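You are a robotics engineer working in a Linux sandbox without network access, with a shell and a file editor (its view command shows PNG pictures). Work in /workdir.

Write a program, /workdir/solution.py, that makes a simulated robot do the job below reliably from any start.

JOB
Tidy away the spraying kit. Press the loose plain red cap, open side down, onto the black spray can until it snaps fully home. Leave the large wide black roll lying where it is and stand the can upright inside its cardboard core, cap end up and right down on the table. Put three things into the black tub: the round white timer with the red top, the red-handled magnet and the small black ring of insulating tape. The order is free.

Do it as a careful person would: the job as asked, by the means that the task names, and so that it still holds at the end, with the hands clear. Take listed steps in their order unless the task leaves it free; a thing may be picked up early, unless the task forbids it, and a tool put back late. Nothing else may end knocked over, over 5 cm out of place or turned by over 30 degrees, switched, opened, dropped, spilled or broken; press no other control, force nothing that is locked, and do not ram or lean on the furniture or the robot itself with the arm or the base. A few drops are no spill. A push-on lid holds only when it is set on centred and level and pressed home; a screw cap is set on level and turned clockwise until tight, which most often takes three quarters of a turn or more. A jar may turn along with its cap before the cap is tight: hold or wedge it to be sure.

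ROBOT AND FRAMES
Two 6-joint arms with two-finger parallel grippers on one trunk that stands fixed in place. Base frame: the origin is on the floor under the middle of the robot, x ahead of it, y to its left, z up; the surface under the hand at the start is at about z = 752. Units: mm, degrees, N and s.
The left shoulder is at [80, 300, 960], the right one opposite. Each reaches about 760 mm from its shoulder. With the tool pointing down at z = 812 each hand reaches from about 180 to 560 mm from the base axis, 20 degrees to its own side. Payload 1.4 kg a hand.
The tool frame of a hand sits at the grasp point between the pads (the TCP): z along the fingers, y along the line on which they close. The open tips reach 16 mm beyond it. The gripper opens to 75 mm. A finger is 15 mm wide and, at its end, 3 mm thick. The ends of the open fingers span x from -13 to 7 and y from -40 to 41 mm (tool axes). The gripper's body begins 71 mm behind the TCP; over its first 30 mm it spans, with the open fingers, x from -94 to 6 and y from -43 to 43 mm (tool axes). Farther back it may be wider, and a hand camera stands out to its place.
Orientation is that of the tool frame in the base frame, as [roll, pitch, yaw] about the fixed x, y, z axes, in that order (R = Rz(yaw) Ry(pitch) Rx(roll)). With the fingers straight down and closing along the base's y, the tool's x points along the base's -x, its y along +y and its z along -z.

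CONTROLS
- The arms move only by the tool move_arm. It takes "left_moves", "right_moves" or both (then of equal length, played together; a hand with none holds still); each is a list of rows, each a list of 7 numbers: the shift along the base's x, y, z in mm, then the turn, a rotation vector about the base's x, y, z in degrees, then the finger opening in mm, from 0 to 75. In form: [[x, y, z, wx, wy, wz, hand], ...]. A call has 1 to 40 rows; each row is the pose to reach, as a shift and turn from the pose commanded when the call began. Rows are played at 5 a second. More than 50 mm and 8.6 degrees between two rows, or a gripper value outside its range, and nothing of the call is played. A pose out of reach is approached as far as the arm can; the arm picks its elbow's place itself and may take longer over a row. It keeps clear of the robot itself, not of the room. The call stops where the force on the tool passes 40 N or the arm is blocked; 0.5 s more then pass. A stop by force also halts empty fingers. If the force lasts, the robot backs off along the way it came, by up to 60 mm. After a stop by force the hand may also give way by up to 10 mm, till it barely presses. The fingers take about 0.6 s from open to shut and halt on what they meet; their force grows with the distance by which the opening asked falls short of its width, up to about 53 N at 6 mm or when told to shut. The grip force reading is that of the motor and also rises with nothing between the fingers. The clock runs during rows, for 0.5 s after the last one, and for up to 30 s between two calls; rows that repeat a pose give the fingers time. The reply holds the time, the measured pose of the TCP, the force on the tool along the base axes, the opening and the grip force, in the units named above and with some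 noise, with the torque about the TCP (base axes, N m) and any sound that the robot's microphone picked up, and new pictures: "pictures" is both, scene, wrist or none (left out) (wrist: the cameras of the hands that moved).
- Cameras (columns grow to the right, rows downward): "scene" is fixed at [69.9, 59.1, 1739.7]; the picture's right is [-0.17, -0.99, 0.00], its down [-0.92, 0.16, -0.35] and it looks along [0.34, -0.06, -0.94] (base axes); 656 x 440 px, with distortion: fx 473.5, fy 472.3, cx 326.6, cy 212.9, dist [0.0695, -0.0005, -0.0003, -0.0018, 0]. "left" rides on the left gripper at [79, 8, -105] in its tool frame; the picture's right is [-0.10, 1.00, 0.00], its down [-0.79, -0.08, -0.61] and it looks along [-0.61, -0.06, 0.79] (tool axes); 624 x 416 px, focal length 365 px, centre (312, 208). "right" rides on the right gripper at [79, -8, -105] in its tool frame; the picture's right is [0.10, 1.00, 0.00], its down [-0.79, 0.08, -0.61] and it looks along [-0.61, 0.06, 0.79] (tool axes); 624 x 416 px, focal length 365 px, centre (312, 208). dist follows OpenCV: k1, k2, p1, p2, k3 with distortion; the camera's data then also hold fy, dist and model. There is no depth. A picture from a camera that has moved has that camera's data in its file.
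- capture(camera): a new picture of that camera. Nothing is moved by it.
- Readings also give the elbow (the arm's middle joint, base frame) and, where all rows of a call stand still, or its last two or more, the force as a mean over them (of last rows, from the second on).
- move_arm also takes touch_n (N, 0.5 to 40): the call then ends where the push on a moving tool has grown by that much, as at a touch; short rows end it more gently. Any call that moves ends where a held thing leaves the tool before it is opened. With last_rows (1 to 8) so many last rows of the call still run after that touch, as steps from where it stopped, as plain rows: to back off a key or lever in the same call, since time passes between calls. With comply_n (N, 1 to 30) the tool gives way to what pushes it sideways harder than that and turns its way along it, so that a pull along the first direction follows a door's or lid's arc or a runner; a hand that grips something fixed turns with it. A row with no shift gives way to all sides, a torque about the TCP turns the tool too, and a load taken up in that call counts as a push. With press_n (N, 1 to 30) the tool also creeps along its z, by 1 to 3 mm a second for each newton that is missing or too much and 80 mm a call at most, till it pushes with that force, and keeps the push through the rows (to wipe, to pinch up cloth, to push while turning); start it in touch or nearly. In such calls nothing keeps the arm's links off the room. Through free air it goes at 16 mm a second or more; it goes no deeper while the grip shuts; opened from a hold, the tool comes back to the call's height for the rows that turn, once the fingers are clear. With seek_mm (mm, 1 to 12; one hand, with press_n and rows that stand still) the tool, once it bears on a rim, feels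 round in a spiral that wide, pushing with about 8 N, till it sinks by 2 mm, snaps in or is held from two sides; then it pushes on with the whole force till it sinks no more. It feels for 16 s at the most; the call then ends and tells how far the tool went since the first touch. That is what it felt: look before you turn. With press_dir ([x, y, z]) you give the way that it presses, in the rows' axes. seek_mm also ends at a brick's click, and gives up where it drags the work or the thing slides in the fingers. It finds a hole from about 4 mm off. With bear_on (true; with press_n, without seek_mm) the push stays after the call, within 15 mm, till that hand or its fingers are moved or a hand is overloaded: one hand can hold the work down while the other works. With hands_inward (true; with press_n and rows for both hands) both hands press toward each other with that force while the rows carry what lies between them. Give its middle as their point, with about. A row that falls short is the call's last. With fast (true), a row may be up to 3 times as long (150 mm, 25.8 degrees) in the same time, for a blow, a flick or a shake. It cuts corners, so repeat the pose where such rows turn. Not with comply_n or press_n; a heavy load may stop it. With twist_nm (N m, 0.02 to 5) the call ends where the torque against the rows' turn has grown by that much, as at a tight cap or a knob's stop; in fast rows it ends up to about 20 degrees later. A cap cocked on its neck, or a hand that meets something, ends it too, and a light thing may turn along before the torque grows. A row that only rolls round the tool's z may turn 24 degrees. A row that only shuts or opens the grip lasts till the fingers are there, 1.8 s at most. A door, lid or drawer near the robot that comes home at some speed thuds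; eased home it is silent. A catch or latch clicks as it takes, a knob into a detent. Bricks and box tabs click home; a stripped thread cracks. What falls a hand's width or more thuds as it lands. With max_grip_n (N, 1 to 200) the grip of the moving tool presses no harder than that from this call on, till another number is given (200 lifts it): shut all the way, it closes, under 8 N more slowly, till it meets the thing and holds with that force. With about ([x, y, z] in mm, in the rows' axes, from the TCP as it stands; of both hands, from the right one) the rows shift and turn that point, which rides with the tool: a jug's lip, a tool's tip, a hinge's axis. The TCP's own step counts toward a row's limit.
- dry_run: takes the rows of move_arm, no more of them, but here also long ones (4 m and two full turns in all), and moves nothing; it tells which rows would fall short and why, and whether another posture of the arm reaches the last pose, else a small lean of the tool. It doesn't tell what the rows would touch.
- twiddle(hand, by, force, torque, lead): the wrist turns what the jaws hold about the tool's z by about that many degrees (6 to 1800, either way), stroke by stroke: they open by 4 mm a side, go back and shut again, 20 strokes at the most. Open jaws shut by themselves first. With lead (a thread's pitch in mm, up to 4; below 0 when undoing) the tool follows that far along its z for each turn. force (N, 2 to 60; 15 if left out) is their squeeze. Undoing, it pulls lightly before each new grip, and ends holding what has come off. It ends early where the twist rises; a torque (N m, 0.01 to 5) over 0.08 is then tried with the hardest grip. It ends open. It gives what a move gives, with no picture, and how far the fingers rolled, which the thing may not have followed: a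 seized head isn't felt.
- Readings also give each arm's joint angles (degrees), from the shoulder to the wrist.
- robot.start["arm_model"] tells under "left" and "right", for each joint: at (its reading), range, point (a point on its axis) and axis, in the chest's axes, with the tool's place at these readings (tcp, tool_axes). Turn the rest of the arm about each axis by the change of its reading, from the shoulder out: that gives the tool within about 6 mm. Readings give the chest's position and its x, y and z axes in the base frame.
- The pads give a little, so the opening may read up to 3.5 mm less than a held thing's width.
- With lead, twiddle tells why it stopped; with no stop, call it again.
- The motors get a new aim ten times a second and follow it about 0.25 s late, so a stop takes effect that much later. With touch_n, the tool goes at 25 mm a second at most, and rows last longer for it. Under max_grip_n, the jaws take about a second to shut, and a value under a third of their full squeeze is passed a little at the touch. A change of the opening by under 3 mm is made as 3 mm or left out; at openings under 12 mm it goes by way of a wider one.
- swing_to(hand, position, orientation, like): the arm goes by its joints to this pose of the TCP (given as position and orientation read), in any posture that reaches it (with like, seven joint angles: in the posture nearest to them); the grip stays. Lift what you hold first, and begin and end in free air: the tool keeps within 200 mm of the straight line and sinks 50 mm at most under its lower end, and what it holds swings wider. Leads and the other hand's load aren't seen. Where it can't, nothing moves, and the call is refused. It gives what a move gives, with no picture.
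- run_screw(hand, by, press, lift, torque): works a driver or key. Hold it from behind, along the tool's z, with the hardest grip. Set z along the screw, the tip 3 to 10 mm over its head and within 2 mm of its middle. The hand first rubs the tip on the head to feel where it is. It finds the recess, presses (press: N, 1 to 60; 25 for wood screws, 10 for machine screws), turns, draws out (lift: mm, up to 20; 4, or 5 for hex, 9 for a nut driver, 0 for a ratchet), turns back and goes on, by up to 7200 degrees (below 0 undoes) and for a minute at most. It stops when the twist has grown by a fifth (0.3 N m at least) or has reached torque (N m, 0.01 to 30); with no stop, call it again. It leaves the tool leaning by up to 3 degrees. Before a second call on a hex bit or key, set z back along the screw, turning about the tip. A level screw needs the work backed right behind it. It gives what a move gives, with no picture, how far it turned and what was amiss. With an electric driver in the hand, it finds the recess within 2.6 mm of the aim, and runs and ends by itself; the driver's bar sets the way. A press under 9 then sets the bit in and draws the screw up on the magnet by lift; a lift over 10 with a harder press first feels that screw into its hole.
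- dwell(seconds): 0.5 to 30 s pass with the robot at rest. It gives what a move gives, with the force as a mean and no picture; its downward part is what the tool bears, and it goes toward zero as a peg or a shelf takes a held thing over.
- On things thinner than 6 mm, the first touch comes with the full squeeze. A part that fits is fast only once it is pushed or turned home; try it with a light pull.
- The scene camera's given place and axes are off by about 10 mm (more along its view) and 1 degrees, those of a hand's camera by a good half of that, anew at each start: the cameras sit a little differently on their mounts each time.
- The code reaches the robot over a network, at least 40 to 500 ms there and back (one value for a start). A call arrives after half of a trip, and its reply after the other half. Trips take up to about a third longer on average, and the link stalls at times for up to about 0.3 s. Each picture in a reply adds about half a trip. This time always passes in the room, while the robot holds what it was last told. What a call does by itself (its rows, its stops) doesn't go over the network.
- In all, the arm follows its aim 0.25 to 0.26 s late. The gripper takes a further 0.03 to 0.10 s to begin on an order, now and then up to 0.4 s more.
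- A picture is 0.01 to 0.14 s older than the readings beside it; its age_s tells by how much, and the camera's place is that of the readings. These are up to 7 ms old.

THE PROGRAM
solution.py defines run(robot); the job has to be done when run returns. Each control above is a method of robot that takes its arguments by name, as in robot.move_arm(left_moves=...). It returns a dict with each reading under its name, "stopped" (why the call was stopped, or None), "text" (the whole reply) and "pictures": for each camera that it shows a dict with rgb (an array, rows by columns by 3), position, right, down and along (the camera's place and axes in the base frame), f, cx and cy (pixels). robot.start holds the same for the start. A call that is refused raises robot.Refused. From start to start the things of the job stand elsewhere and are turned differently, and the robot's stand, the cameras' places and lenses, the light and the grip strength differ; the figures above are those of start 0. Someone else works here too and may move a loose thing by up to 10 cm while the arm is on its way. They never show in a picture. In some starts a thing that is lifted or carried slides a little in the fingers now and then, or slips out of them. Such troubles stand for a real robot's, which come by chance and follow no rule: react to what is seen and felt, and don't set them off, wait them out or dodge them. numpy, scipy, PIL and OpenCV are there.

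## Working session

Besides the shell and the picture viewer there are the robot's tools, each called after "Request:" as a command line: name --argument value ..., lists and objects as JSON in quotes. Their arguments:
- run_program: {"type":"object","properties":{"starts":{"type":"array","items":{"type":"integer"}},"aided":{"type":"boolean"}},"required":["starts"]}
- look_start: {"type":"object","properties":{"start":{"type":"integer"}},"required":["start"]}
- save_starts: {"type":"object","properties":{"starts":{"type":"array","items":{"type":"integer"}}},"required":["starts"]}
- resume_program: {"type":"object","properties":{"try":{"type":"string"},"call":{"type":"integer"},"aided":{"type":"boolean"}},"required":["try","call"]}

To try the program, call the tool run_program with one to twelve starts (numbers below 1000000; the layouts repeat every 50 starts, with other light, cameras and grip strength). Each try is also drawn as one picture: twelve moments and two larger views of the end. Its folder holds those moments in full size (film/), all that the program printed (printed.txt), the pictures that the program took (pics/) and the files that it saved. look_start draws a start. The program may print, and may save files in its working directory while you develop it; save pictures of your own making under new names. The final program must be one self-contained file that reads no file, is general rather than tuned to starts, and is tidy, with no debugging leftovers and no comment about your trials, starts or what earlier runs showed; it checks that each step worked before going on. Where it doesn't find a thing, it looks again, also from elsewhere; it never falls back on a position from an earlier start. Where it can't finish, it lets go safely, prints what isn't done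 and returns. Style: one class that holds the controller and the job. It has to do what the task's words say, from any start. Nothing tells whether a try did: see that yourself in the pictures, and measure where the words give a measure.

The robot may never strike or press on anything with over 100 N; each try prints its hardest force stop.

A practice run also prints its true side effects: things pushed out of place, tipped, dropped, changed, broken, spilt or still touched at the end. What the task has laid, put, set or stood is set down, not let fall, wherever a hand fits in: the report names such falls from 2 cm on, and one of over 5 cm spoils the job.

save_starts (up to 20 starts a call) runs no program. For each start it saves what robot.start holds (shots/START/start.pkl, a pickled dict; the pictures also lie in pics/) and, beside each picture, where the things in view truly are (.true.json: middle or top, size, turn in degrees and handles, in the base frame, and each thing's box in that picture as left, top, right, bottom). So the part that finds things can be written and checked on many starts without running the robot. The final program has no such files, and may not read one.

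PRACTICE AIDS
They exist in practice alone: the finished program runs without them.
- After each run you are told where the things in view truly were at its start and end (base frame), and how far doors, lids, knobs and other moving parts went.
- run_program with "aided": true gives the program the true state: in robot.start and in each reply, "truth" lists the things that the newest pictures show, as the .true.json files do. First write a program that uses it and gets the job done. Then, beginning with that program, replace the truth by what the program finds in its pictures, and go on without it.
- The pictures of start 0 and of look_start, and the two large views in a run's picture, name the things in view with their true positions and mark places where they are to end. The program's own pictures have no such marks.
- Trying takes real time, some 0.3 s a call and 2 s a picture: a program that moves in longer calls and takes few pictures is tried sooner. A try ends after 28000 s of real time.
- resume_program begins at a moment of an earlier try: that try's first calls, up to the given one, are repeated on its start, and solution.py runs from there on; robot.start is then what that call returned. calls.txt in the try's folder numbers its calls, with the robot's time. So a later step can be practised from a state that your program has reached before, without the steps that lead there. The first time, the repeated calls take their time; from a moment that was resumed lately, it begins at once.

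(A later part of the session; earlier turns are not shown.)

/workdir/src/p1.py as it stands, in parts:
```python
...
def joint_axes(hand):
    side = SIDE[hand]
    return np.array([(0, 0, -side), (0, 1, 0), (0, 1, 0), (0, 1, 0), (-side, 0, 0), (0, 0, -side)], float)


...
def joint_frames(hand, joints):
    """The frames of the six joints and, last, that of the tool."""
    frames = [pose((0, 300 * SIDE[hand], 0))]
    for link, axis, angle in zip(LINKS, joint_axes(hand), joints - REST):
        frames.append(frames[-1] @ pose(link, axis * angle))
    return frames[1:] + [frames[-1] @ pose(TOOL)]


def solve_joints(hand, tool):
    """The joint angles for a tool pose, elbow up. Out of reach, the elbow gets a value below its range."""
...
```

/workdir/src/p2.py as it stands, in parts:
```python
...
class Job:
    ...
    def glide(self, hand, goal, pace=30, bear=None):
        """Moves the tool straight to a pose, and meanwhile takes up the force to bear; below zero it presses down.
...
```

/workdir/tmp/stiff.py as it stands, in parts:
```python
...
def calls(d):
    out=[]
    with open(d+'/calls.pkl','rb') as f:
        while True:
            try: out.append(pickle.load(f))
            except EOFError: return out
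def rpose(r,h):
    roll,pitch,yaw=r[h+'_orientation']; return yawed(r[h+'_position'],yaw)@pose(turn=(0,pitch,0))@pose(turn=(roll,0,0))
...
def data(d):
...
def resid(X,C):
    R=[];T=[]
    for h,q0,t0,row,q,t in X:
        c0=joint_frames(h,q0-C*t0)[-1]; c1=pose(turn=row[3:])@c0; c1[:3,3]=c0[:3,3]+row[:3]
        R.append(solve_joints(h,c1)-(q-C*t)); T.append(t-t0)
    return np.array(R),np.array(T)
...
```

Request:
run_program --starts '[1,3,0,4,5,6]'

```text
start 1: the program ran to its end; ended at 889 s after 418 calls; force stops 0; side effects: spray paint is still touched; spray paint/cap is still touched; picture: runs/012_start1/film.png
truly, at the start (base frame, mm): spray can middle [532.0, -108.0, 839.0], turned -162.0 degrees; work table middle [785.0, 350.0, 375.0], turned -90.0 degrees; insulating tape middle [419.0, 171.0, 759.0], turned 12.0 degrees; plastic tub middle [791.0, 82.0, 792.0], turned -67.0 degrees; pick-up magnet middle [449.0, -401.0, 785.0], turned -78.0 degrees; kitchen timer middle [643.0, 84.0, 767.0], turned 65.0 degrees; marker pen middle [375.0, -320.0, 759.0], turned -70.0 degrees; heaped strip middle [538.0, 401.0, 758.0], turned -58.0 degrees; heaped strip middle [572.0, 355.0, 756.0], turned -54.0 degrees; heaped strip middle [565.0, 381.0, 756.0], turned -30.0 degrees; heaped strip middle [578.0, 359.0, 758.0], turned -36.0 degrees; heaped strip middle [517.0, 447.0, 753.0], turned -85.0 degrees; heaped strip middle [533.0, 449.0, 771.0], turned -74.0 degrees; heaped strip middle [541.0, 444.0, 773.0], turned -74.0 degrees; heaped strip middle [573.0, 370.0, 751.0], turned -52.0 degrees; heaped strip middle [543.0, 441.0, 771.0], turned -73.0 degrees
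truly, at the end (base frame, mm): spray can middle [682.0, -107.0, 910.0], turned -167.0 degrees; work table middle [785.0, 350.0, 375.0], turned -90.0 degrees; insulating tape middle [767.0, 102.0, 763.0], turned 67.0 degrees; plastic tub middle [778.0, 81.0, 792.0], turned -67.0 degrees; pick-up magnet middle [808.0, 47.0, 789.0], turned 1.0 degrees; kitchen timer middle [771.0, 102.0, 790.0], turned 51.0 degrees; lid middle [679.0, -108.0, 994.0], turned -114.0 degrees; duct tape middle [688.0, -105.0, 774.0], turned -90.0 degrees; dial middle [771.0, 102.0, 821.0], turned to 0.3 degrees (shut 0.0, open 355.0); spare strip middle [835.0, -186.0, 755.0], turned -93.0 degrees; spare strip middle [845.0, -189.0, 755.0], turned -91.0 degrees; spare strip middle [855.0, -181.0, 755.0], turned -90.0 degrees; top-up tub middle [870.0, -200.0, 775.0], turned -92.0 degrees; spare strip middle [864.0, -192.0, 755.0], turned -88.0 degrees; spare strip middle [874.0, -208.0, 755.0], turned -87.0 degrees; spare strip middle [884.0, -206.0, 755.0], turned -90.0 degrees
truly, parts that move: dial turns from 0 (shut) to 355 (open) degrees: 0 at the start, 0 to 0.3 on the way, 0.3 at the end
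the timer is no longer where it was; looking again
the right hand finds no free way; looking again
the right hand finds no free way; looking again
the right hand finds no free way; looking again
the roll is no longer where it was; looking again
the roll is no longer where it was; looking again
the roll is no longer where it was; looking again
the roll is no longer where it was; looking again
the roll is no longer where it was; looking again
the roll is no longer where it was; looking again
the roll is no longer where it was; looking again
the roll is no longer where it was; looking again
the roll is no longer where it was; looking again
the roll is no longer where it was; looking again
the roll is no longer where it was; looking again
not done: ['can']

start 3: the program ran to its end; ended at 260 s after 150 calls; force stops 0; side effects: black tub was pushed out of place; magnet is still touched; picture: runs/012_start3/film.png
truly, at the start (base frame, mm): spray can middle [420.0, -70.0, 839.0], turned -59.0 degrees; work table middle [735.0, 400.0, 375.0], turned -90.0 degrees; insulating tape middle [408.0, 218.0, 759.0], turned -75.0 degrees; plastic tub middle [648.0, -5.0, 792.0], turned -119.0 degrees; pick-up magnet middle [339.0, -160.0, 785.0], turned 162.0 degrees; kitchen timer middle [708.0, 174.0, 767.0], turned -45.0 degrees; marker pen middle [325.0, -270.0, 759.0], turned -70.0 degrees; duct tape middle [461.0, -189.0, 774.0], turned -90.0 degrees; heaped strip middle [522.0, 405.0, 756.0], turned -54.0 degrees; lid middle [420.0, 120.0, 776.0], turned -90.0 degrees; heaped strip middle [528.0, 409.0, 758.0], turned -36.0 degrees; heaped strip middle [488.0, 451.0, 758.0], turned -58.0 degrees; heaped strip middle [515.0, 431.0, 756.0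], turned -30.0 degrees; heaped strip middle [528.0, 426.0, 760.0], turned -15.0 degrees; heaped strip middle [525.0, 428.0, 752.0], turned -43.0 degrees; heaped strip middle [578.0, 335.0, 756.0], turned -38.0 degrees
truly, at the end (base frame, mm): spray can middle [419.0, -71.0, 839.0], turned -59.0 degrees; work table middle [735.0, 400.0, 375.0], turned -90.0 degrees; insulating tape middle [466.0, 203.0, 759.0], turned -76.0 degrees; plastic tub middle [581.0, -52.0, 792.0], turned -116.0 degrees; pick-up magnet middle [547.0, -49.0, 871.0], turned -169.0 degrees; kitchen timer middle [708.0, 174.0, 767.0], turned -45.0 degrees; lid middle [419.0, -71.0, 923.0], turned -107.0 degrees; duct tape middle [461.0, -189.0, 774.0], turned -90.0 degrees; spare strip middle [785.0, -136.0, 755.0], turned -93.0 degrees; dial middle [708.0, 174.0, 798.0], turned to 0.0 degrees (shut 0.0, open 355.0); spare strip middle [795.0, -139.0, 755.0], turned -91.0 degrees; spare strip middle [805.0, -131.0, 755.0], turned -90.0 degrees; marker pen middle [325.0, -270.0, 759.0], turned -70.0 degrees; spare strip middle [814.0, -142.0, 755.0], turned -88.0 degrees; top-up tub middle [820.0, -150.0, 775.0], turned -92.0 degrees; spare strip middle [824.0, -158.0, 755.0], turned -87.0 degrees
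truly, parts that move: dial turns from 0 (shut) to 355 (open) degrees: 0 at the start, 0 to 0 on the way, 0 at the end; digital scale tare button slides from 0 (shut) to 2 (open) mm: -0 at the start, -0 to -0 on the way, -0 at the end
the left hand met something on its way down to the tub; looking again
the magnet met something on its way down; looking again
the left hand was stopped in row 10 (left hand): the arm was blocked; the commanded pose is now the measured one; looking again
the magnet met something on its way down; looking again
the magnet met something on its way down; looking again
the left hand finds no free way; looking again
the left hand finds no free way; looking again
the left hand finds no free way; looking again
the left hand finds no free way; looking again
the left hand finds no free way; looking again
the left hand finds no free way; looking again
the left hand finds no free way; looking again
not done: ['magnet', 'tape', 'timer', 'tub', 'can']

start 0: the program ran to its end; ended at 315 s after 176 calls; force stops 0; side effects: none; picture: runs/012_start0/film.png
truly, at the start (base frame, mm): spray can middle [292.0, -91.0, 839.0], turned 32.0 degrees; work table middle [685.0, 350.0, 375.0], turned -90.0 degrees; insulating tape middle [258.0, 174.0, 759.0], turned -113.0 degrees; plastic tub middle [557.0, -21.0, 792.0], turned 8.0 degrees; pick-up magnet middle [432.0, -310.0, 785.0], turned 126.0 degrees; kitchen timer middle [657.0, 138.0, 767.0], turned 176.0 degrees; heaped strip middle [472.0, 355.0, 756.0], turned -54.0 degrees; heaped strip middle [478.0, 359.0, 758.0], turned -36.0 degrees; heaped strip middle [478.0, 376.0, 760.0], turned -15.0 degrees; heaped strip middle [465.0, 381.0, 756.0], turned -30.0 degrees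; heaped strip middle [438.0, 401.0, 758.0], turned -58.0 degrees; heaped strip middle [482.0, 365.0, 756.0], turned 56.0 degrees; heaped strip middle [473.0, 370.0, 751.0], turned -52.0 degrees; heaped strip middle [475.0, 378.0, 752.0], turned -43.0 degrees; marker pen middle [275.0, -320.0, 759.0], turned -70.0 degrees; heaped strip middle [476.0, 390.0, 754.0], turned -37.0 degrees
truly, at the end (base frame, mm): spray can middle [567.0, -211.0, 839.0], turned 1.0 degrees; work table middle [685.0, 350.0, 375.0], turned -90.0 degrees; insulating tape middle [583.0, -15.0, 763.0], turned 125.0 degrees; plastic tub middle [557.0, -20.0, 792.0], turned 8.0 degrees; pick-up magnet middle [520.0, -26.0, 789.0], turned 159.0 degrees; kitchen timer middle [583.0, -11.0, 790.0], turned 136.0 degrees; marker pen middle [275.0, -320.0, 759.0], turned -70.0 degrees; lid middle [567.0, -211.0, 923.0], turned -130.0 degrees; coating rack middle [315.0, 612.0, 1156.0], turned 2.0 degrees; heaped strip middle [472.0, 355.0, 756.0], turned -54.0 degrees; heaped strip middle [478.0, 359.0, 758.0], turned -36.0 degrees; heaped strip middle [478.0, 376.0, 760.0], turned -15.0 degrees; heaped strip middle [482.0, 365.0, 756.0], turned 56.0 degrees; heaped strip middle [488.0, 393.0, 764.0], turned -2.0 degrees; heaped strip middle [485.0, 390.0, 758.0], turned -49.0 degrees; heaped strip middle [474.0, 440.0, 766.0], turned -56.0 degrees
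truly, parts that move: dial turns from 0 (shut) to 355 (open) degrees: 0 at the start, 0 to 0.3 on the way, 0.3 at the end; digital scale tare button slides from 0 (shut) to 2 (open) mm: -0 at the start, -0 to -0 on the way, -0 at the end
not done: []

start 4: the program ran to its end; ended at 863 s after 428 calls; force stops 0; side effects: spray paint is still touched; spray paint/cap is still touched; picture: runs/012_start4/film.png
truly, at the start (base frame, mm): spray can middle [537.0, -134.0, 839.0], turned -74.0 degrees; work table middle [785.0, 350.0, 375.0], turned -90.0 degrees; insulating tape middle [533.0, 200.0, 759.0], turned 44.0 degrees; plastic tub middle [766.0, 12.0, 792.0], turned 179.0 degrees; pick-up magnet middle [477.0, -384.0, 785.0], turned -45.0 degrees; kitchen timer middle [720.0, 163.0, 767.0], turned 62.0 degrees; marker pen middle [375.0, -320.0, 759.0], turned -70.0 degrees; heaped strip middle [538.0, 401.0, 758.0], turned -58.0 degrees; heaped strip middle [572.0, 355.0, 756.0], turned -54.0 degrees; heaped strip middle [565.0, 381.0, 756.0], turned -30.0 degrees; heaped strip middle [578.0, 359.0, 758.0], turned -36.0 degrees; heaped strip middle [517.0, 447.0, 753.0], turned -85.0 degrees; heaped strip middle [533.0, 449.0, 771.0], turned -74.0 degrees; heaped strip middle [573.0, 370.0, 751.0], turned -52.0 degrees; heaped strip middle [541.0, 444.0, 773.0], turned -74.0 degrees; heaped strip middle [578.0, 376.0, 760.0], turned -15.0 degrees
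truly, at the end (base frame, mm): spray can middle [645.0, -173.0, 909.0], turned -82.0 degrees; work table middle [785.0, 350.0, 375.0], turned -90.0 degrees; insulating tape middle [783.0, 17.0, 763.0], turned 47.0 degrees; plastic tub middle [758.0, 18.0, 792.0], turned 180.0 degrees; pick-up magnet middle [719.0, 10.0, 789.0], turned 24.0 degrees; kitchen timer middle [785.0, 19.0, 790.0], turned 29.0 degrees; lid middle [645.0, -174.0, 992.0], turned -120.0 degrees; duct tape middle [647.0, -173.0, 774.0], turned -90.0 degrees; dial middle [785.0, 19.0, 821.0], turned to 0.2 degrees (shut 0.0, open 355.0); spare strip middle [835.0, -186.0, 755.0], turned -93.0 degrees; spare strip middle [845.0, -189.0, 755.0], turned -91.0 degrees; reject tub middle [700.0, -385.0, 775.0], turned -94.0 degrees; spare strip middle [855.0, -181.0, 755.0], turned -90.0 degrees; top-up tub middle [870.0, -200.0, 775.0], turned -92.0 degrees; spare strip middle [864.0, -192.0, 755.0], turned -88.0 degrees; spare strip middle [874.0, -208.0, 755.0], turned -87.0 degrees
truly, parts that move: dial turns from 0 (shut) to 355 (open) degrees: 0 at the start, 0 to 0.2 on the way, 0.2 at the end; digital scale tare button slides from 0 (shut) to 2 (open) mm: -0 at the start, -0 to -0 on the way, -0 at the end
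the magnet is no longer where it was; looking again
the roll is no longer where it was; looking again
the roll is no longer where it was; looking again
the roll is no longer where it was; looking again
the roll is no longer where it was; looking again
the roll is no longer where it was; looking again
the roll is no longer where it was; looking again
the roll is no longer where it was; looking again
the roll is no longer where it was; looking again
the roll is no longer where it was; looking again
the roll is no longer where it was; looking again
the roll is no longer where it was; looking again
not done: ['can']

start 5: the program ran to its end; ended at 834 s after 481 calls; force stops 4, the hardest at 43 N; side effects: duct tape was pushed out of place; spray paint/cap is still touched; picture: runs/012_start5/film.png
truly, at the start (base frame, mm): spray can middle [253.0, -201.0, 839.0], turned 144.0 degrees; work table middle [838.0, -202.0, 375.0], turned -135.0 degrees; insulating tape middle [521.0, -112.0, 759.0], turned 149.0 degrees; plastic tub middle [467.0, -334.0, 792.0], turned 18.0 degrees; pick-up magnet middle [136.0, -454.0, 785.0], turned 31.0 degrees; kitchen timer middle [576.0, -223.0, 767.0], turned -48.0 degrees; lid middle [417.0, -177.0, 776.0], turned -135.0 degrees; dial middle [576.0, -223.0, 798.0], turned to 0.0 degrees (shut 0.0, open 355.0); duct tape middle [386.0, -513.0, 774.0], turned -135.0 degrees; heaped strip middle [676.0, -147.0, 755.0], turned -44.0 degrees; heaped strip middle [681.0, -137.0, 756.0], turned -83.0 degrees; spare strip middle [494.0, -616.0, 755.0], turned -138.0 degrees; heaped strip middle [689.0, -145.0, 753.0], turned -83.0 degrees; heaped strip middle [695.0, -145.0, 760.0], turned -98.0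 degrees; heaped strip middle [688.0, -134.0, 755.0], turned -93.0 degrees; heaped strip middle [714.0, -179.0, 756.0], turned -97.0 degrees
truly, at the end (base frame, mm): spray can middle [479.0, -119.0, 845.0], turned 135.0 degrees; work table middle [838.0, -202.0, 375.0], turned -135.0 degrees; plastic tub middle [469.0, -339.0, 792.0], turned 17.0 degrees; pick-up magnet middle [136.0, -454.0, 785.0], turned 31.0 degrees; kitchen timer middle [487.0, -330.0, 790.0], turned -72.0 degrees; lid middle [497.0, -112.0, 926.0], turned -134.0 degrees; heaped strip middle [676.0, -147.0, 755.0], turned -44.0 degrees; heaped strip middle [681.0, -137.0, 756.0], turned -83.0 degrees; heaped strip middle [688.0, -134.0, 755.0], turned -93.0 degrees; heaped strip middle [683.0, -143.0, 751.0], turned -105.0 degrees; heaped strip middle [695.0, -145.0, 760.0], turned -98.0 degrees; heaped strip middle [689.0, -145.0, 753.0], turned -83.0 degrees; heaped strip middle [691.0, -47.0, 756.0], turned -99.0 degrees; heaped strip middle [698.0, -49.0, 758.0], turned -81.0 degrees; dial middle [487.0, -330.0, 821.0], turned to 0.0 degrees (shut 0.0, open 355.0); heaped strip middle [707.0, -117.0, 751.0], turned -66.0 degrees
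truly, parts that move: dial turns from 0 (shut) to 355 (open) degrees: 0 at the start, 0 to 0 on the way, 0 at the end; digital scale tare button slides from 0 (shut) to 2 (open) mm: -0 at the start, -0 to -0 on the way, -0 at the end
the right hand was stopped in row 2 (right hand): the force on the tool passed its limit at 42 N (the readings are from after the stop) (hand on the robot's body); the commanded pose is now the measured one; looking again
the right hand met something on its way down to the magnet; looking again
the right hand was stopped in row 2 (right hand): the force on the tool passed its limit at 42 N (the readings are from after the stop) (hand on the robot's body); the commanded pose is now the measured one; looking again
the right hand met something on its way down to the magnet; looking again
the right hand was stopped in row 2 (right hand): the force on the tool passed its limit at 43 N (the readings are from after the stop) (hand on the robot's body); the commanded pose is now the measured one; looking again
the right hand met something on its way down to the magnet; looking again
the right hand was stopped in row 2 (right hand): the force on the tool passed its limit at 43 N (the readings are from after the stop) (hand on the robot's body); the commanded pose is now the measured one; looking again
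the right hand met something on its way down to the magnet; looking again
the can met something on its way down; looking again
the can met something on its way down; looking again
the can met something on its way down; looking again
the can met something on its way down; looking again
the can met something on its way down; looking again
the can met something on its way down; looking again
the can met something on its way down; looking again
the can met something on its way down; looking again
the can met something on its way down; looking again
the can met something on its way down; looking again
the can met something on its way down; looking again
not done: ['magnet', 'can']

start 6: the program ran to its end; ended at 279 s after 148 calls; force stops 0; side effects: black tub was pushed out of place; spray paint/cap is still touched; picture: runs/012_start6/film.png
truly, at the start (base frame, mm): spray can middle [516.0, -37.0, 839.0], turned -20.0 degrees; work table middle [785.0, 350.0, 375.0], turned -90.0 degrees; insulating tape middle [521.0, 196.0, 759.0], turned 107.0 degrees; plastic tub middle [778.0, 45.0, 792.0], turned -128.0 degrees; pick-up magnet middle [596.0, -373.0, 785.0], turned -146.0 degrees; kitchen timer middle [617.0, 120.0, 767.0], turned -110.0 degrees; marker pen middle [375.0, -320.0, 759.0], turned -70.0 degrees; heaped strip middle [538.0, 401.0, 758.0], turned -58.0 degrees; heaped strip middle [572.0, 355.0, 756.0], turned -54.0 degrees; heaped strip middle [565.0, 381.0, 756.0], turned -30.0 degrees; heaped strip middle [578.0, 359.0, 758.0], turned -36.0 degrees; heaped strip middle [517.0, 447.0, 753.0], turned -85.0 degrees; heaped strip middle [533.0, 449.0, 771.0], turned -74.0 degrees; heaped strip middle [541.0, 444.0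, 773.0], turned -74.0 degrees; heaped strip middle [573.0, 370.0, 751.0], turned -52.0 degrees; heaped strip middle [543.0, 441.0, 771.0], turned -73.0 degrees
truly, at the end (base frame, mm): spray can middle [516.0, -37.0, 839.0], turned -20.0 degrees; work table middle [785.0, 350.0, 375.0], turned -90.0 degrees; insulating tape middle [521.0, 196.0, 759.0], turned 107.0 degrees; plastic tub middle [628.0, 96.0, 792.0], turned -128.0 degrees; pick-up magnet middle [487.0, 45.0, 786.0], turned -109.0 degrees; kitchen timer middle [514.0, -213.0, 767.0], turned -153.0 degrees; lid middle [516.0, -37.0, 923.0], turned -101.0 degrees; dial middle [514.0, -213.0, 798.0], turned to 0.1 degrees (shut 0.0, open 355.0); heaped strip middle [632.0, 274.0, 755.0], turned 1.0 degrees; heaped strip middle [628.0, 285.0, 756.0], turned -38.0 degrees; heaped strip middle [635.0, 282.0, 751.0], turned -60.0 degrees; heaped strip middle [640.0, 284.0, 753.0], turned -38.0 degrees; heaped strip middle [631.0, 292.0, 755.0], turned -48.0 degrees; heaped strip middle [644.0, 289.0, 760.0], turned -53.0 degrees; heaped strip middle [681.0, 278.0, 756.0], turned -52.0 degrees; heaped strip middle [632.0, 318.0, 751.0], turned -21.0 degrees
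truly, parts that move: dial turns from 0 (shut) to 355 (open) degrees: 0 at the start, 0 to 0.1 on the way, 0.1 at the end; digital scale tare button slides from 0 (shut) to 2 (open) mm: -0 at the start, -0 to -0 on the way, -0 at the end
the left hand met something on its way down to the tub; looking again
the right hand finds no free way; looking again
the right hand finds no free way; looking again
the right hand finds no free way; looking again
the right hand finds no free way; looking again
the right hand finds no free way; looking again
the right hand finds no free way; looking again
the right hand finds no free way; looking again
the right hand finds no free way; looking again
the right hand finds no free way; looking again
the right hand finds no free way; looking again
the right hand finds no free way; looking again
not done: ['magnet', 'tape', 'timer', 'tub', 'can']
```

```bash
cd /workdir
for s in 1 3 0 4 5 6; do grep -E "b-[0-9]" runs/012_start$s/log.txt | cut -c1-150; grep SURVEY runs/012_start$s/log.txt | tail -1 | grep -o "real.*"; done; echo; grep -v "^ *[0-9.]* *fingers . 75 -> 7" runs/012_start3/log.txt | sed -n '/SLIDE/,$p' | cut -c1-175 | head -90
```

```text
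 63.6   g r [ 540. -104.  933.] miss [-0.9 -0.4 -3.3  0.1  0.5 -0.1] F [-4.5, -1.2, 4.8] b-9 o 65.1 
 65.3   g r [ 540. -104.  930.] miss [-1.  -0.6 -2.1 -0.   0.2 -0.1] F [5.3, 1.4, 14.0] b-15 o 65.1  heard: snap
real 2443 cpu 172 s, call 416
 57.2   g r [426. -76. 934.] miss [-0.5 -1.3 -3.8 -0.3  0.7  0.1] F [0.8, 1.2, 8.8] b-9 o 65.1 
 58.6   g r [426. -76. 930.] miss [-2.3 -0.4 -1.1  0.1  0.1 -0.1] F [3.2, 1.2, 12.8] b-15 o 65.1 
 60.0   g r [426. -76. 929.] miss [-1.6 -1.  -1.5  0.1  1.4 -0.1] F [-1.8, -1.9, 17.3] b-20 o 65.1  heard: snap
real 788 cpu 71 s, call 150
 61.3   g r [291. -91. 933.] miss [-0.8 -0.7 -1.6 -0.  -0.   0.2] F [-0.1, -1.8, 9.0] b-9 o 64.8 
 62.7   g r [291. -91. 931.] miss [-0.9 -0.  -1.1 -0.1  0.4  0. ] F [0.1, -0.2, 12.3] b-15 o 64.8  heard: snap
real 925 cpu 80 s, call 176
 64.0   g r [ 542. -127.  935.] miss [-0.5 -0.5 -6.9 -0.2  0.6 -0.3] F [-3.4, -1.9, 8.2] b-9 o 65.1 
 65.5   g r [ 542. -127.  928.] miss [-1.1 -0.5 -1.5 -0.   0.1 -0.1] F [-0.2, 0.0, 10.8] b-15 o 65.1  heard: snap
real 2399 cpu 187 s, call 426
 60.0   g r [ 261. -199.  933.] miss [-0.8 -0.2 -1.4  0.   0.3 -0.3] F [1.6, 1.6, 8.0] b-9 o 65.1 
 61.5   g r [ 261. -199.  932.] miss [-1.1 -1.1 -0.8 -0.   0.2 -0.1] F [-0.5, 0.9, 14.4] b-15 o 65.1 
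 63.0   g r [ 261. -199.  931.] miss [-1.4 -1.3 -1.5  0.1  0.7 -0. ] F [0.8, -1.1, 17.0] b-20 o 65.1  heard: snap
real 2383 cpu 215 s, call 477
 66.2   g r [517. -20. 933.] miss [-0.4 -0.5 -3.2  0.2 -0.  -0.2] F [-5.2, -3.3, 3.5] b-9 o 64.8 
 67.6   g r [517. -20. 930.] miss [-0.6 -0.9 -1.8  0.2  0.8  0.2] F [1.0, 0.4, 13.4] b-15 o 64.8 
 69.0   g r [517. -20. 928.] miss [-0.8 -2.3 -2.3  0.2  0.2  0.1] F [0.8, 0.8, 15.0] b-20 o 64.8  heard: snap
real 603 cpu 46 s, call 116

 88.8 SLIDE left tilt 50 at [87.3 20.9 84.8] from [651.8 -10. ] to [584.9 -65.2] score -2.6
 96.2   g l [675.  77. 875.] miss [-0.   0.3 -2.2  0.2  0.4 -0.4] F [-9.4, 2.0, 0.6] b0 o 75.0 
 96.2 LOOK 14 left timer 0.3/0.90; tub 0.5/0.74  MOVED tub [-3.3  2.2 -0.1]
 97.9   fingers l 28 -> 28.2 grip 0.0
 98.9   g l [671.  79. 875.] miss [-2.1  0.1 -7.2  0.1  1.1 -0.4] F [8.8, -2.4, -0.6] b0 o 28.2 
 99.9   g l [670.  79. 873.] miss [-0.8  0.4  0.3 -0.3 -0.  -0.1] F [2.5, 0.4, -2.0] b0 o 28.2 
101.0   g l [671.  79. 857.] miss [ 2.9 -1.2  9.   0.1 -1.2  0.5] F [-1.4, 0.1, 2.3] b0 o 28.2 
101.0 TROUBLE the left hand met something on its way down to the tub
102.0   g l [673.  78. 874.] miss [-3.   2.  -8.4 -0.1  1.2 -0.3] F [0.1, 0.3, -3.0] b0 o 28.2 
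103.2   g l [673.  78. 888.] miss [ 2.6 -1.5  6.5  0.4 -1.   0.3] F [-2.6, 0.7, -2.5] b0 o 28.2 
104.8   g l [673.  78. 956.] miss [ 2.1  1.8  0.8 -0.6 -0.5  0.2] F [-3.2, 0.7, -0.3] b0 o 28.2 
111.2   g l [ 255.  300. 1060.] miss [-3.  -1.1  1.1 -0.  -0.1 -0.1] F [0.8, -0.1, -0.6] b0 o 75.0 
111.2 LOOK 15 scene roll 1.0/0.84; timer 1.0/0.90; tape 1.0/0.88; tub 1.0/0.82; magnet 1.0/0.69; can 1.0/0.82 
111.2 SURVEY {'tub': [650, -8, 750], 'roll': [470, -195, 750], 'timer': [712, 169, 750], 'can': [428, -78, 750], 'magnet': [345, -167, 750], 'tape': [470, 197, 750]} real 322 
111.2 SLIDE left tilt 46 at [87.4 37.9 85.5] from [650.   -8.3] to [584.  -63.3] score -2.1
121.9   g l [658.  87. 875.] miss [ 1.8 -0.8 -1.5 -0.2  0.3  0.1] F [-10.2, 3.5, -0.1] b0 o 75.0 
121.9 LOOK 16 left timer 0.5/0.89; tub 0.5/0.69 
123.8   fingers l 28 -> 28.2 grip 0.0
124.8   g l [656.  85. 857.] miss [-1.7  1.6 -2.8  0.   0.5 -0.5] F [11.3, -2.2, -1.2] b0 o 28.2 
125.9   g l [656.  85. 839.] miss [ 1.1 -1.8  6.6 -0.3 -0.9  0.5] F [0.5, -0.2, 2.3] b0 o 28.2 
126.9   g l [656.  85. 837.] miss [-0.3  0.8 -1.7 -0.1  0.2 -0.1] F [-9.8, 3.2, 0.6] b0 o 28.2 
126.9 LOOK 17 left timer 0.7/0.90; tub 0.5/0.60 
129.8   fingers l 0 -> 2.7 grip 28.3
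131.2   g l [644.  74. 837.] miss [ 5.7  4.1  0.9 -1.1 -0.8  0.8] F [9.7, -1.8, 0.3] b0 o 2.7 
132.7   g l [632.  63. 837.] miss [-0.1  1.1  0.4 -0.1 -0.  -0.3] F [10.7, -3.1, -0.2] b0 o 2.7 
134.1   g l [619.  52. 838.] miss [ 0.5  0.2  0.4  0.1  0.1 -0.1] F [8.4, -1.9, -0.8] b0 o 2.7 
135.5   g l [606.  41. 838.] miss [-0.3 -1.7  0.   0.1  0.3  0.3] F [5.9, -1.9, -0.5] b0 o 2.7 
136.7   g l [593.  30. 839.] miss [ 0.2  0.9 -0.8 -0.  -0.  -0.2] F [4.8, -0.9, -0.3] b0 o 2.7 
137.9   fingers l 28 -> 27.7 grip 0.0
138.9   g l [591.  31. 844.] miss [-1.5 -2.  -2.9  0.4  0.6 -0.3] F [4.1, -2.0, -2.4] b0 o 27.7 
140.1   g l [591.  31. 858.] miss [ 0.1 -2.7  3.3  0.5 -0.5 -0.1] F [3.7, -0.9, -1.5] b0 o 27.7 
141.1   g l [591.  31. 876.] miss [-1.8  1.7 -2.9  0.2  0.2  0.1] F [0.8, -0.2, -2.3] b0 o 27.7 
142.3 LOOK 18 left timer 0.2/0.00; tub 0.5/0.65  MOVED tub [3.3 2.  0. ]
147.7   g l [ 255.  300. 1060.] miss [-0.  -0.8  1.3  0.4 -0.1  0.1] F [-0.6, -2.3, -5.3] b0 o 75.0 
147.7 LOOK 19 scene roll 1.0/0.81; timer 1.0/0.90; tape 1.0/0.88; tub 1.0/0.74; magnet 1.0/0.70; can 1.0/0.84 
147.7 SURVEY {'tub': [589, -61, 750], 'roll': [469, -195, 750], 'timer': [711, 168, 750], 'can': [427, -79, 750], 'magnet': [345, -167, 750], 'tape': [470, 197, 750]} real 419
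147.7 PLAN magnet left tilt 45 at [-3.1  0.  62. ] w 24 from [ 345. -167.  750.] hd -59 gap 15 -> tub [40. -8.  3.] hd -19 gap 13 score 1.6
175.2   g l [ 343. -164.  909.] miss [-0.9 -0.   0.6 -0.3 -0.  -0.2] F [-3.1, 5.0, -0.2] b0 o 75.0 
176.6   g l [ 343. -164.  859.] miss [-0.7 -0.2 -1.1 -0.1  0.5  0.3] F [0.8, 0.2, 2.0] b0 o 75.0 
176.6 LOOK 20 left roll 0.9/0.76; magnet 0.5/0.75; can 0.2/0.22  MOVED roll [-2.1 -1.6  0. ] MOVED magnet [-2.3 -0.1 -0. ]
178.5   fingers l 48 -> 47.9 grip 0.1
179.7   g l [ 341. -164.  859.] miss [ 0.   2.5 -0.5 -0.3  0.3 -0.1] F [4.2, -7.9, -1.1] b0 o 47.9 
180.9   g l [ 341. -164.  855.] miss [-1.2  0.4 -1.4  0.2  0.1 -0.2] F [-3.1, 6.1, 0.5] b0 o 47.9 
181.9   g l [ 341. -164.  838.] miss [-0.1 -2.1  3.7 -0.  -0.4  0.3] F [0.2, -1.4, 3.2] b0 o 47.9 
182.9   g l [ 341. -164.  826.] miss [ 0.6  0.4 -2.3 -0.1  0.  -0. ] F [-2.1, 2.9, 2.7] b0 o 47.9 
183.9   g l [ 341. -164.  814.] miss [-0.8  0.   0.1 -0.   0.   0. ] F [1.5, -2.3, 1.6] b0 o 47.9 
183.9 LOOK 21 left roll 0.8/0.62; magnet 1.0/0.57; can 0.2/0.61 
185.6   g l [ 341. -165.  812.] miss [ 1.4 -0.9  0.8  0.2 -0.2 -0.1] F [-2.0, 3.7, 0.6] b0 o 47.9 
188.2   fingers l 0 -> 25.2 grip 20.2
189.2   g l [ 343. -166.  815.] miss [ 0.2  0.3 -0.8  0.1  0.1 -0.1] F [-1.0, 3.2, -2.2] b1 o 25.2 
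190.6   g l [ 343. -166.  838.] miss [ 0.5 -2.8  2.6  0.1 -0.8  0.1] F [0.7, 0.6, -4.2] b1 o 25.2 
192.4   g l [ 344. -168.  891.] miss [-0.3  1.8  1.  -0.1 -0.  -0.1] F [-0.1, 0.6, -4.2] b1 o 25.2 
194.6   g l [341. -15. 926.] miss [ 2.6 -0.1 -0.  -0.1  0.1  0.1] F [2.7, -4.8, -0.2] b1 o 25.2 
196.6   g l [433.  33. 912.] miss [-1.5 -1.7  1.6  0.1  0.2 -0.3] F [-2.4, 2.5, -2.0] b1 o 25.2 
196.6 LOOK 22 left magnet 0.9/0.49 d[-2.1  0.9  1.1 -0.1 -1.6  0.1]; timer 1.0/0.91; tub 0.8/0.66; can 0.5/0.83  MOVED tub [ 4.6  0.  -0.1] MOVED magnet [-2.   0.4  1.2]
200.2   g l [621. -30. 925.] miss [ 1.8  2.9  0.9 -0.  -0.7  0.1] F [-11.5, 7.3, -2.1] b1 o 25.2 
201.2   g l [621. -30. 910.] miss [-3.7 -1.8 -7.6  0.2  0.9  0.2] F [3.7, -2.6, 0.7] b1 o 25.2 
201.2 LOOK 23 left magnet 0.9/0.63 d[ 5.  -0.9 -3.  -0.5 -2.2  0.4]; tub 0.3/0.73  MOVED tub [ 4.   0.3 -0.1] MOVED magnet [ 3.9 -2.4 -3. ]
203.1   g l [623. -29. 913.] miss [-2.4  3.9 -9.5 -0.4  0.8  0. ] F [4.8, -3.6, -2.0] b1 o 25.2 
204.3   g l [623. -29. 913.] miss [-6.9  4.3 -9.2 -0.3  1.8  0.5] F [-3.2, 1.8, -0.2] b1 o 25.2 
205.3   g l [623. -29. 913.] miss [ -8.9   5.3 -21.2  -0.4   3.1   0.7] F [-3.4, 1.7, -1.0] b1 o 25.2  left hand out of reach, approached as far as the arm can: row 2 (row 2
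206.7   g l [623. -29. 913.] miss [-5.2  4.   3.3 -0.2  0.5  0.1] F [1.5, -1.0, -1.6] b1 o 25.2 
207.7   g l [623. -29. 913.] miss [ -4.3   1.6 -12.1  -0.2   1.3   0.3] F [-3.0, 1.3, 1.5] b1 o 25.2 
209.2   g l [623. -29. 913.] miss [ -6.9   5.1 -10.3  -0.5   2.1  -0.2] F [-0.2, 0.1, 0.1] b1 o 25.2 
210.2   g l [623. -29. 900.] miss [ -0.3   1.3 -18.1  -0.3   1.8   0.9] F [-0.4, -0.7, -5.5] b1 o 25.2 
211.2   g l [623. -29. 879.] miss [ 1.6 -0.8  5.8  0.   1.1  0.2] F [-0.1, 0.4, -4.2] b1 o 25.2 
212.2   g l [623. -29. 869.] miss [ 5.  -3.  19.8  0.2 -0.9 -0.5] F [-4.5, 4.7, -3.6] b1 o 25.2 
212.2 TROUBLE the magnet met something on its way down
216.0   g l [506. 106. 974.] miss [ 78.7 -81.8 -57.8   0.3   2.1   5.1] F [-1.2, 0.8, -1.2] b1 o 25.0 stopped in row 10 (left hand): the arm was blocked; the comm stops so far
216.0 TROUBLE the left hand was stopped in row 10 (left hand): the arm was blocked; the commanded pose is now the measured one
217.1   g l [ 255.  300. 1060.] miss [ 326.1 -273.6 -141.     4.5   -7.5   13. ] F [2.8, -1.8, 1.2] b1 o 25.0  left hand out of reach, approached as far as the arm can: row 2 
217.1 LOOK 24 scene roll 1.0/0.79; timer 1.0/0.90; tape 1.0/0.88; tub 0.4/0.77; can 1.0/0.80 
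219.2   g l [ 255.  300. 1060.] miss [ 324.6 -272.7 -146.6    4.1   -6.6   13. ] F [-2.7, 1.3, -3.2] b1 o 25.0  left hand out of reach, approached as far as the arm can: row 2
219.2 SURVEY {'tub': [598, -60, 750], 'roll': [466, -196, 750], 'timer': [711, 168, 750], 'can': [425, -79, 750], 'magnet': [566, 33, 849], 'tape': [469, 197, 750]} real 634 c
219.2 PLAN magnet left tilt 45 at [-3.1  0.  62. ] w 24 -> tub [-40.   8.   3.] hd -37 gap 13 score 10.0
220.7   g l [506.  35. 913.] miss [ 73.   -7.6   4.9 -15.1  12.9 -19.2] F [4.9, -3.0, 1.4] b1 o 25.0  left hand out of reach, approached as far as the arm can: row 1 (row 1 st
220.7 LOOK 25 left magnet 0.9/0.57 d[-2.5  0.5  2.1  1.1 -0.6 -0.4]; timer 1.0/0.89; tub 0.3/0.71  MOVED tub [ 2.8  4.9 -0.2] MOVED timer [15.5  4.7  0.3] MOVED magnet [-2.1  
223.6   g l [579. -90. 911.] miss [  1.1   3.6 -15.3  -0.3   1.3  -0.4] F [-1.6, 2.4, -4.2] b1 o 25.0  stops so far: 1
223.6 LOOK 26 left magnet 0.9/0.64 d[ 0.7  0.  -0.3 -0.4 -0.8  0.1]; roll 0.1/0.00; tub 0.3/0.67  MOVED tub [ 1.8 -1.1  0.6]
225.4   g l [581. -91. 912.] miss [-10.5   9.8 -31.1  -0.    4.    0.1] F [1.2, 0.2, -0.5] b1 o 25.0  stops so far: 1
227.0   g l [581. -91. 912.] miss [-12.7   6.4  -8.9  -0.    2.3   0.2] F [-1.3, 0.7, -4.7] b1 o 25.0  stops so far: 1
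227.8   g l [581. -91. 912.] miss [-13.    6.4  -9.3   0.    2.4   0.1] F [0.5, 0.2, -3.4] b1 o 25.0  left hand out of reach, approached as far as the arm can: row 1 (row 1 st
229.1   g l [581. -91. 912.] miss [-9.1  8.1 -7.7 -0.   1.3 -0. ] F [-2.3, 1.6, -2.8] b1 o 25.0  stops so far: 1
230.4   g l [581. -91. 912.] miss [-13.4   9.8 -25.6   0.1   4.    0.1] F [4.3, -2.6, 3.2] b1 o 25.0  stops so far: 1
232.0   g l [581. -91. 912.] miss [-12.7   8.1 -33.5  -0.    4.4  -0. ] F [0.9, -0.3, -2.7] b1 o 25.0  stops so far: 1
233.2   g l [581. -91. 875.] miss [ 4.7 -0.3 28.1 -0.1 -2.4 -0. ] F [0.0, -0.5, 0.7] b1 o 25.0  stops so far: 1
233.2 TROUBLE the magnet met something on its way down
234.3   g l [ 255.  300. 1060.] miss [ 330.  -390.3 -160.1   19.9  -19.    31.7] F [-1.3, 1.3, -1.3] b1 o 25.0  left hand out of reach, approached as far as the arm can: row 2
234.3 LOOK 27 scene roll 0.7/0.84; timer 1.0/0.89; tape 1.0/0.88; tub 0.5/0.87; can 0.1/0.00; can 0.1/0.00  MOVED tub [-14.8  -1.9  -0. ] MOVED timer [-14.3  -5.   -0. ]
236.2   g l [ 255.  300. 1060.] miss [ 327.6 -387.7 -164.5   19.6  -17.9   31.3] F [5.0, -4.1, 2.5] b1 o 25.0  left hand out of reach, approached as far as the arm can: row 2 
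```

```bash
cd /workdir; cat > tmp/fr.py <<'E'
import sys; sys.path.insert(0,'/workdir/tmp')
from stiff import *
import stiff
def torques4(h,q,F,M):
    fr=joint_frames(h,q); p=fr[3][:3,3]
    t=np.array([(f[:3,:3]@a)@(np.cross((p-f[:3,3])/1000,F)) for f,a in zip(fr,joint_axes(h))]); t[3:]=1e-3*np.random.randn(3)
    t[0]=joint_axes(h)[0]@np.cross((fr[4][:3,3]-fr[0][:3,3])/1000,F)
    return t
stiff.torques=torques4
for d in sys.argv[1:]:
    X=[x for x in data(d) if x[4][2]>35 and x[1][2]>35]; C=np.zeros(6)
    for _ in range(4):
        R,T=resid(X,C); C=C-(R*T).sum(0)/(T*T).sum(0); C[3:]=0
    R0,_=resid(X,0*C); R,T=resid(X,C); print(d,len(X),'deg/Nm',C[:3],'res0',R0.std(0),'res',R.std(0),'sdT',T.std(0)[:3])
E
python tmp/fr.py runs/012_start{0,1,3,4,6}; python - <<'E'
import sys; sys.path.insert(0,'/workdir/tmp')
from stiff import *
for c in calls('/workdir/runs/012_start3'):
    r=c[3]
    if c[1]=='move_arm' and (96<r['clock']<105 or 200<r['clock']<221): print(r['clock'],r['left_joint angles'],solve_joints('left',rpose(r,'left'))[1:4],r['left_wrist_force'],r['left_moment'])
    if c[1]=='move_arm' and 215<r['clock']<218: print([l for l in r['text'].split('\n') if 'reach' in l or 'stopp' in l])
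E
```

```text
runs/012_start0 87 deg/Nm [0.03 0.73 0.59] res0 [0.12 0.95 0.67 0.66 0.2  0.22] res [0.12 0.52 0.49 0.64 0.2  0.22] sdT [0.39 1.1  0.71]
runs/012_start1 201 deg/Nm [0.06 0.63 0.5 ] res0 [0.12 0.76 0.7  0.73 0.25 0.19] res [0.12 0.51 0.52 0.71 0.25 0.19] sdT [0.41 0.91 0.63]
runs/012_start3 41 deg/Nm [0.13 0.81 0.53] res0 [0.16 1.08 0.76 0.71 0.26 0.29] res [0.15 0.47 0.57 0.7  0.26 0.29] sdT [0.36 1.22 0.81]
runs/012_start4 205 deg/Nm [0.05 0.66 0.53] res0 [0.12 0.78 0.73 0.71 0.24 0.22] res [0.12 0.55 0.64 0.71 0.23 0.22] sdT [0.41 0.88 0.61]
runs/012_start6 71 deg/Nm [0.07 0.7  0.55] res0 [0.13 0.93 0.78 0.89 0.31 0.21] res [0.12 0.62 0.67 0.88 0.3  0.21] sdT [0.43 1.04 0.59]
96.2 [17.0, 57.1, 0.0, 55.4, 15.0, 76.4, -0.5] [57.   55.54 14.87] [-9.4, 2.0, 0.6] [0.02, 0.07, -0.05]
97.9 [17.0, 57.4, 0.0, 54.8, 15.0, 76.4, -0.6] [57.28 54.92 14.93] [-5.3, 0.3, 0.7] [0.0, 0.03, -0.04]
98.9 [17.0, 55.3, 0.0, 59.2, 13.6, 77.2, -0.4] [55.25 59.28 13.47] [8.8, -2.4, -0.6] [0.01, 0.07, -0.05]
99.9 [17.0, 54.4, 0.0, 60.1, 12.6, 77.4, -0.4] [54.31 60.25 12.52] [2.5, 0.4, -2.0] [-0.01, 0.02, -0.04]
101.0 [17.0, 54.9, 0.0, 61.7, 8.9, 77.1, -0.8] [54.92 61.68  8.96] [-1.4, 0.1, 2.3] [0.05, 0.12, 0.01]
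102.0 [16.9, 54.8, 0.0, 61.2, 10.7, 77.0, -0.8] [54.84 61.19 10.74] [0.1, 0.3, -3.0] [0.02, -0.04, 0.01]
103.2 [16.9, 53.5, 0.0, 58.5, 12.6, 76.7, -0.9] [53.51 58.4  12.69] [-2.6, 0.7, -2.5] [-0.04, -0.03, 0.01]
104.8 [16.9, 52.9, 0.0, 44.9, 27.2, 77.6, -0.9] [52.98 44.79 27.32] [-3.2, 0.7, -0.3] [-0.05, -0.05, -0.06]
200.2 [33.1, 61.2, 0.0, 31.9, 38.7, 100.6, 11.0] [61.13 31.98 38.64] [-11.5, 7.3, -2.1] [-0.08, -0.06, 0.03]
201.2 [33.6, 61.3, 0.0, 36.2, 35.9, 100.6, 11.7] [61.21 36.41 35.75] [3.7, -2.6, 0.7] [0.09, 0.02, 0.03]
203.1 [32.9, 68.6, 0.0, 20.6, 46.4, 100.4, 10.9] [68.14 21.45 45.97] [4.8, -3.6, -2.0] [0.01, 0.06, 0.04]
204.3 [33.1, 69.4, 0.0, 18.3, 48.9, 100.2, 10.7] [68.69 19.81 48.06] [-3.2, 1.8, -0.2] [-0.02, -0.1, 0.03]
205.3 [33.1, 68.9, 0.0, 21.6, 47.3, 100.1, 10.7] [69.02 21.35 47.51] [-3.4, 1.7, -1.0] [0.05, 0.0, 0.02]
206.7 [33.0, 68.3, 0.0, 18.2, 48.7, 100.4, 10.8] [67.73 19.41 48.08] [1.5, -1.0, -1.6] [0.04, 0.01, -0.01]
207.7 [33.1, 70.1, 0.0, 17.8, 48.1, 100.3, 10.9] [69.95 18.17 47.92] [-3.0, 1.3, 1.5] [-0.03, -0.14, -0.02]
209.2 [33.0, 71.4, 0.0, 14.4, 51.1, 100.4, 11.4] [70.39 16.48 50.01] [-0.2, 0.1, 0.1] [0.03, 0.03, 0.07]
210.2 [33.0, 74.6, 0.0, 13.0, 49.0, 100.2, 10.2] [72.13 18.05 46.37] [-0.4, -0.7, -5.5] [0.01, 0.01, -0.05]
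211.2 [33.0, 74.7, 0.0, 12.5, 48.6, 100.0, 10.9] [72.33 17.33 46.13] [-0.1, 0.4, -4.2] [0.08, 0.08, -0.02]
212.2 [33.0, 80.6, 0.0, 0.3, 52.9, 100.2, 11.3] [67.09 27.97 38.68] [-4.5, 4.7, -3.6] [0.01, -0.01, -0.04]
216.0 [30.4, 74.4, 0.0, 0.9, 71.3, 100.4, 14.1] [61.44 27.49 57.65] [-1.2, 0.8, -1.2] [0.04, -0.04, -0.01]
['stopped in row 10 (left hand): the arm was blocked; the commanded pose is now the measured one']
217.1 [30.4, 73.7, 0.0, 1.6, 72.1, 100.4, 14.4] [61.75 26.07 59.52] [2.8, -1.8, 1.2] [0.02, 0.0, -0.02]
['left hand out of reach, approached as far as the arm can: row 2 (row 2: joint 3 at its end (1 is at the shoulder); short by 13.0 mm and 1.0 degrees)']
219.2 [30.3, 73.4, 0.0, 3.3, 71.6, 100.5, 14.6] [63.25 24.15 60.99] [-2.7, 1.3, -3.2] [0.02, 0.02, -0.03]
220.7 [30.4, 73.5, 0.0, 2.0, 72.4, 100.5, 14.6] [62.11 25.39 60.47] [4.9, -3.0, 1.4] [-0.08, -0.02, 0.05]
```

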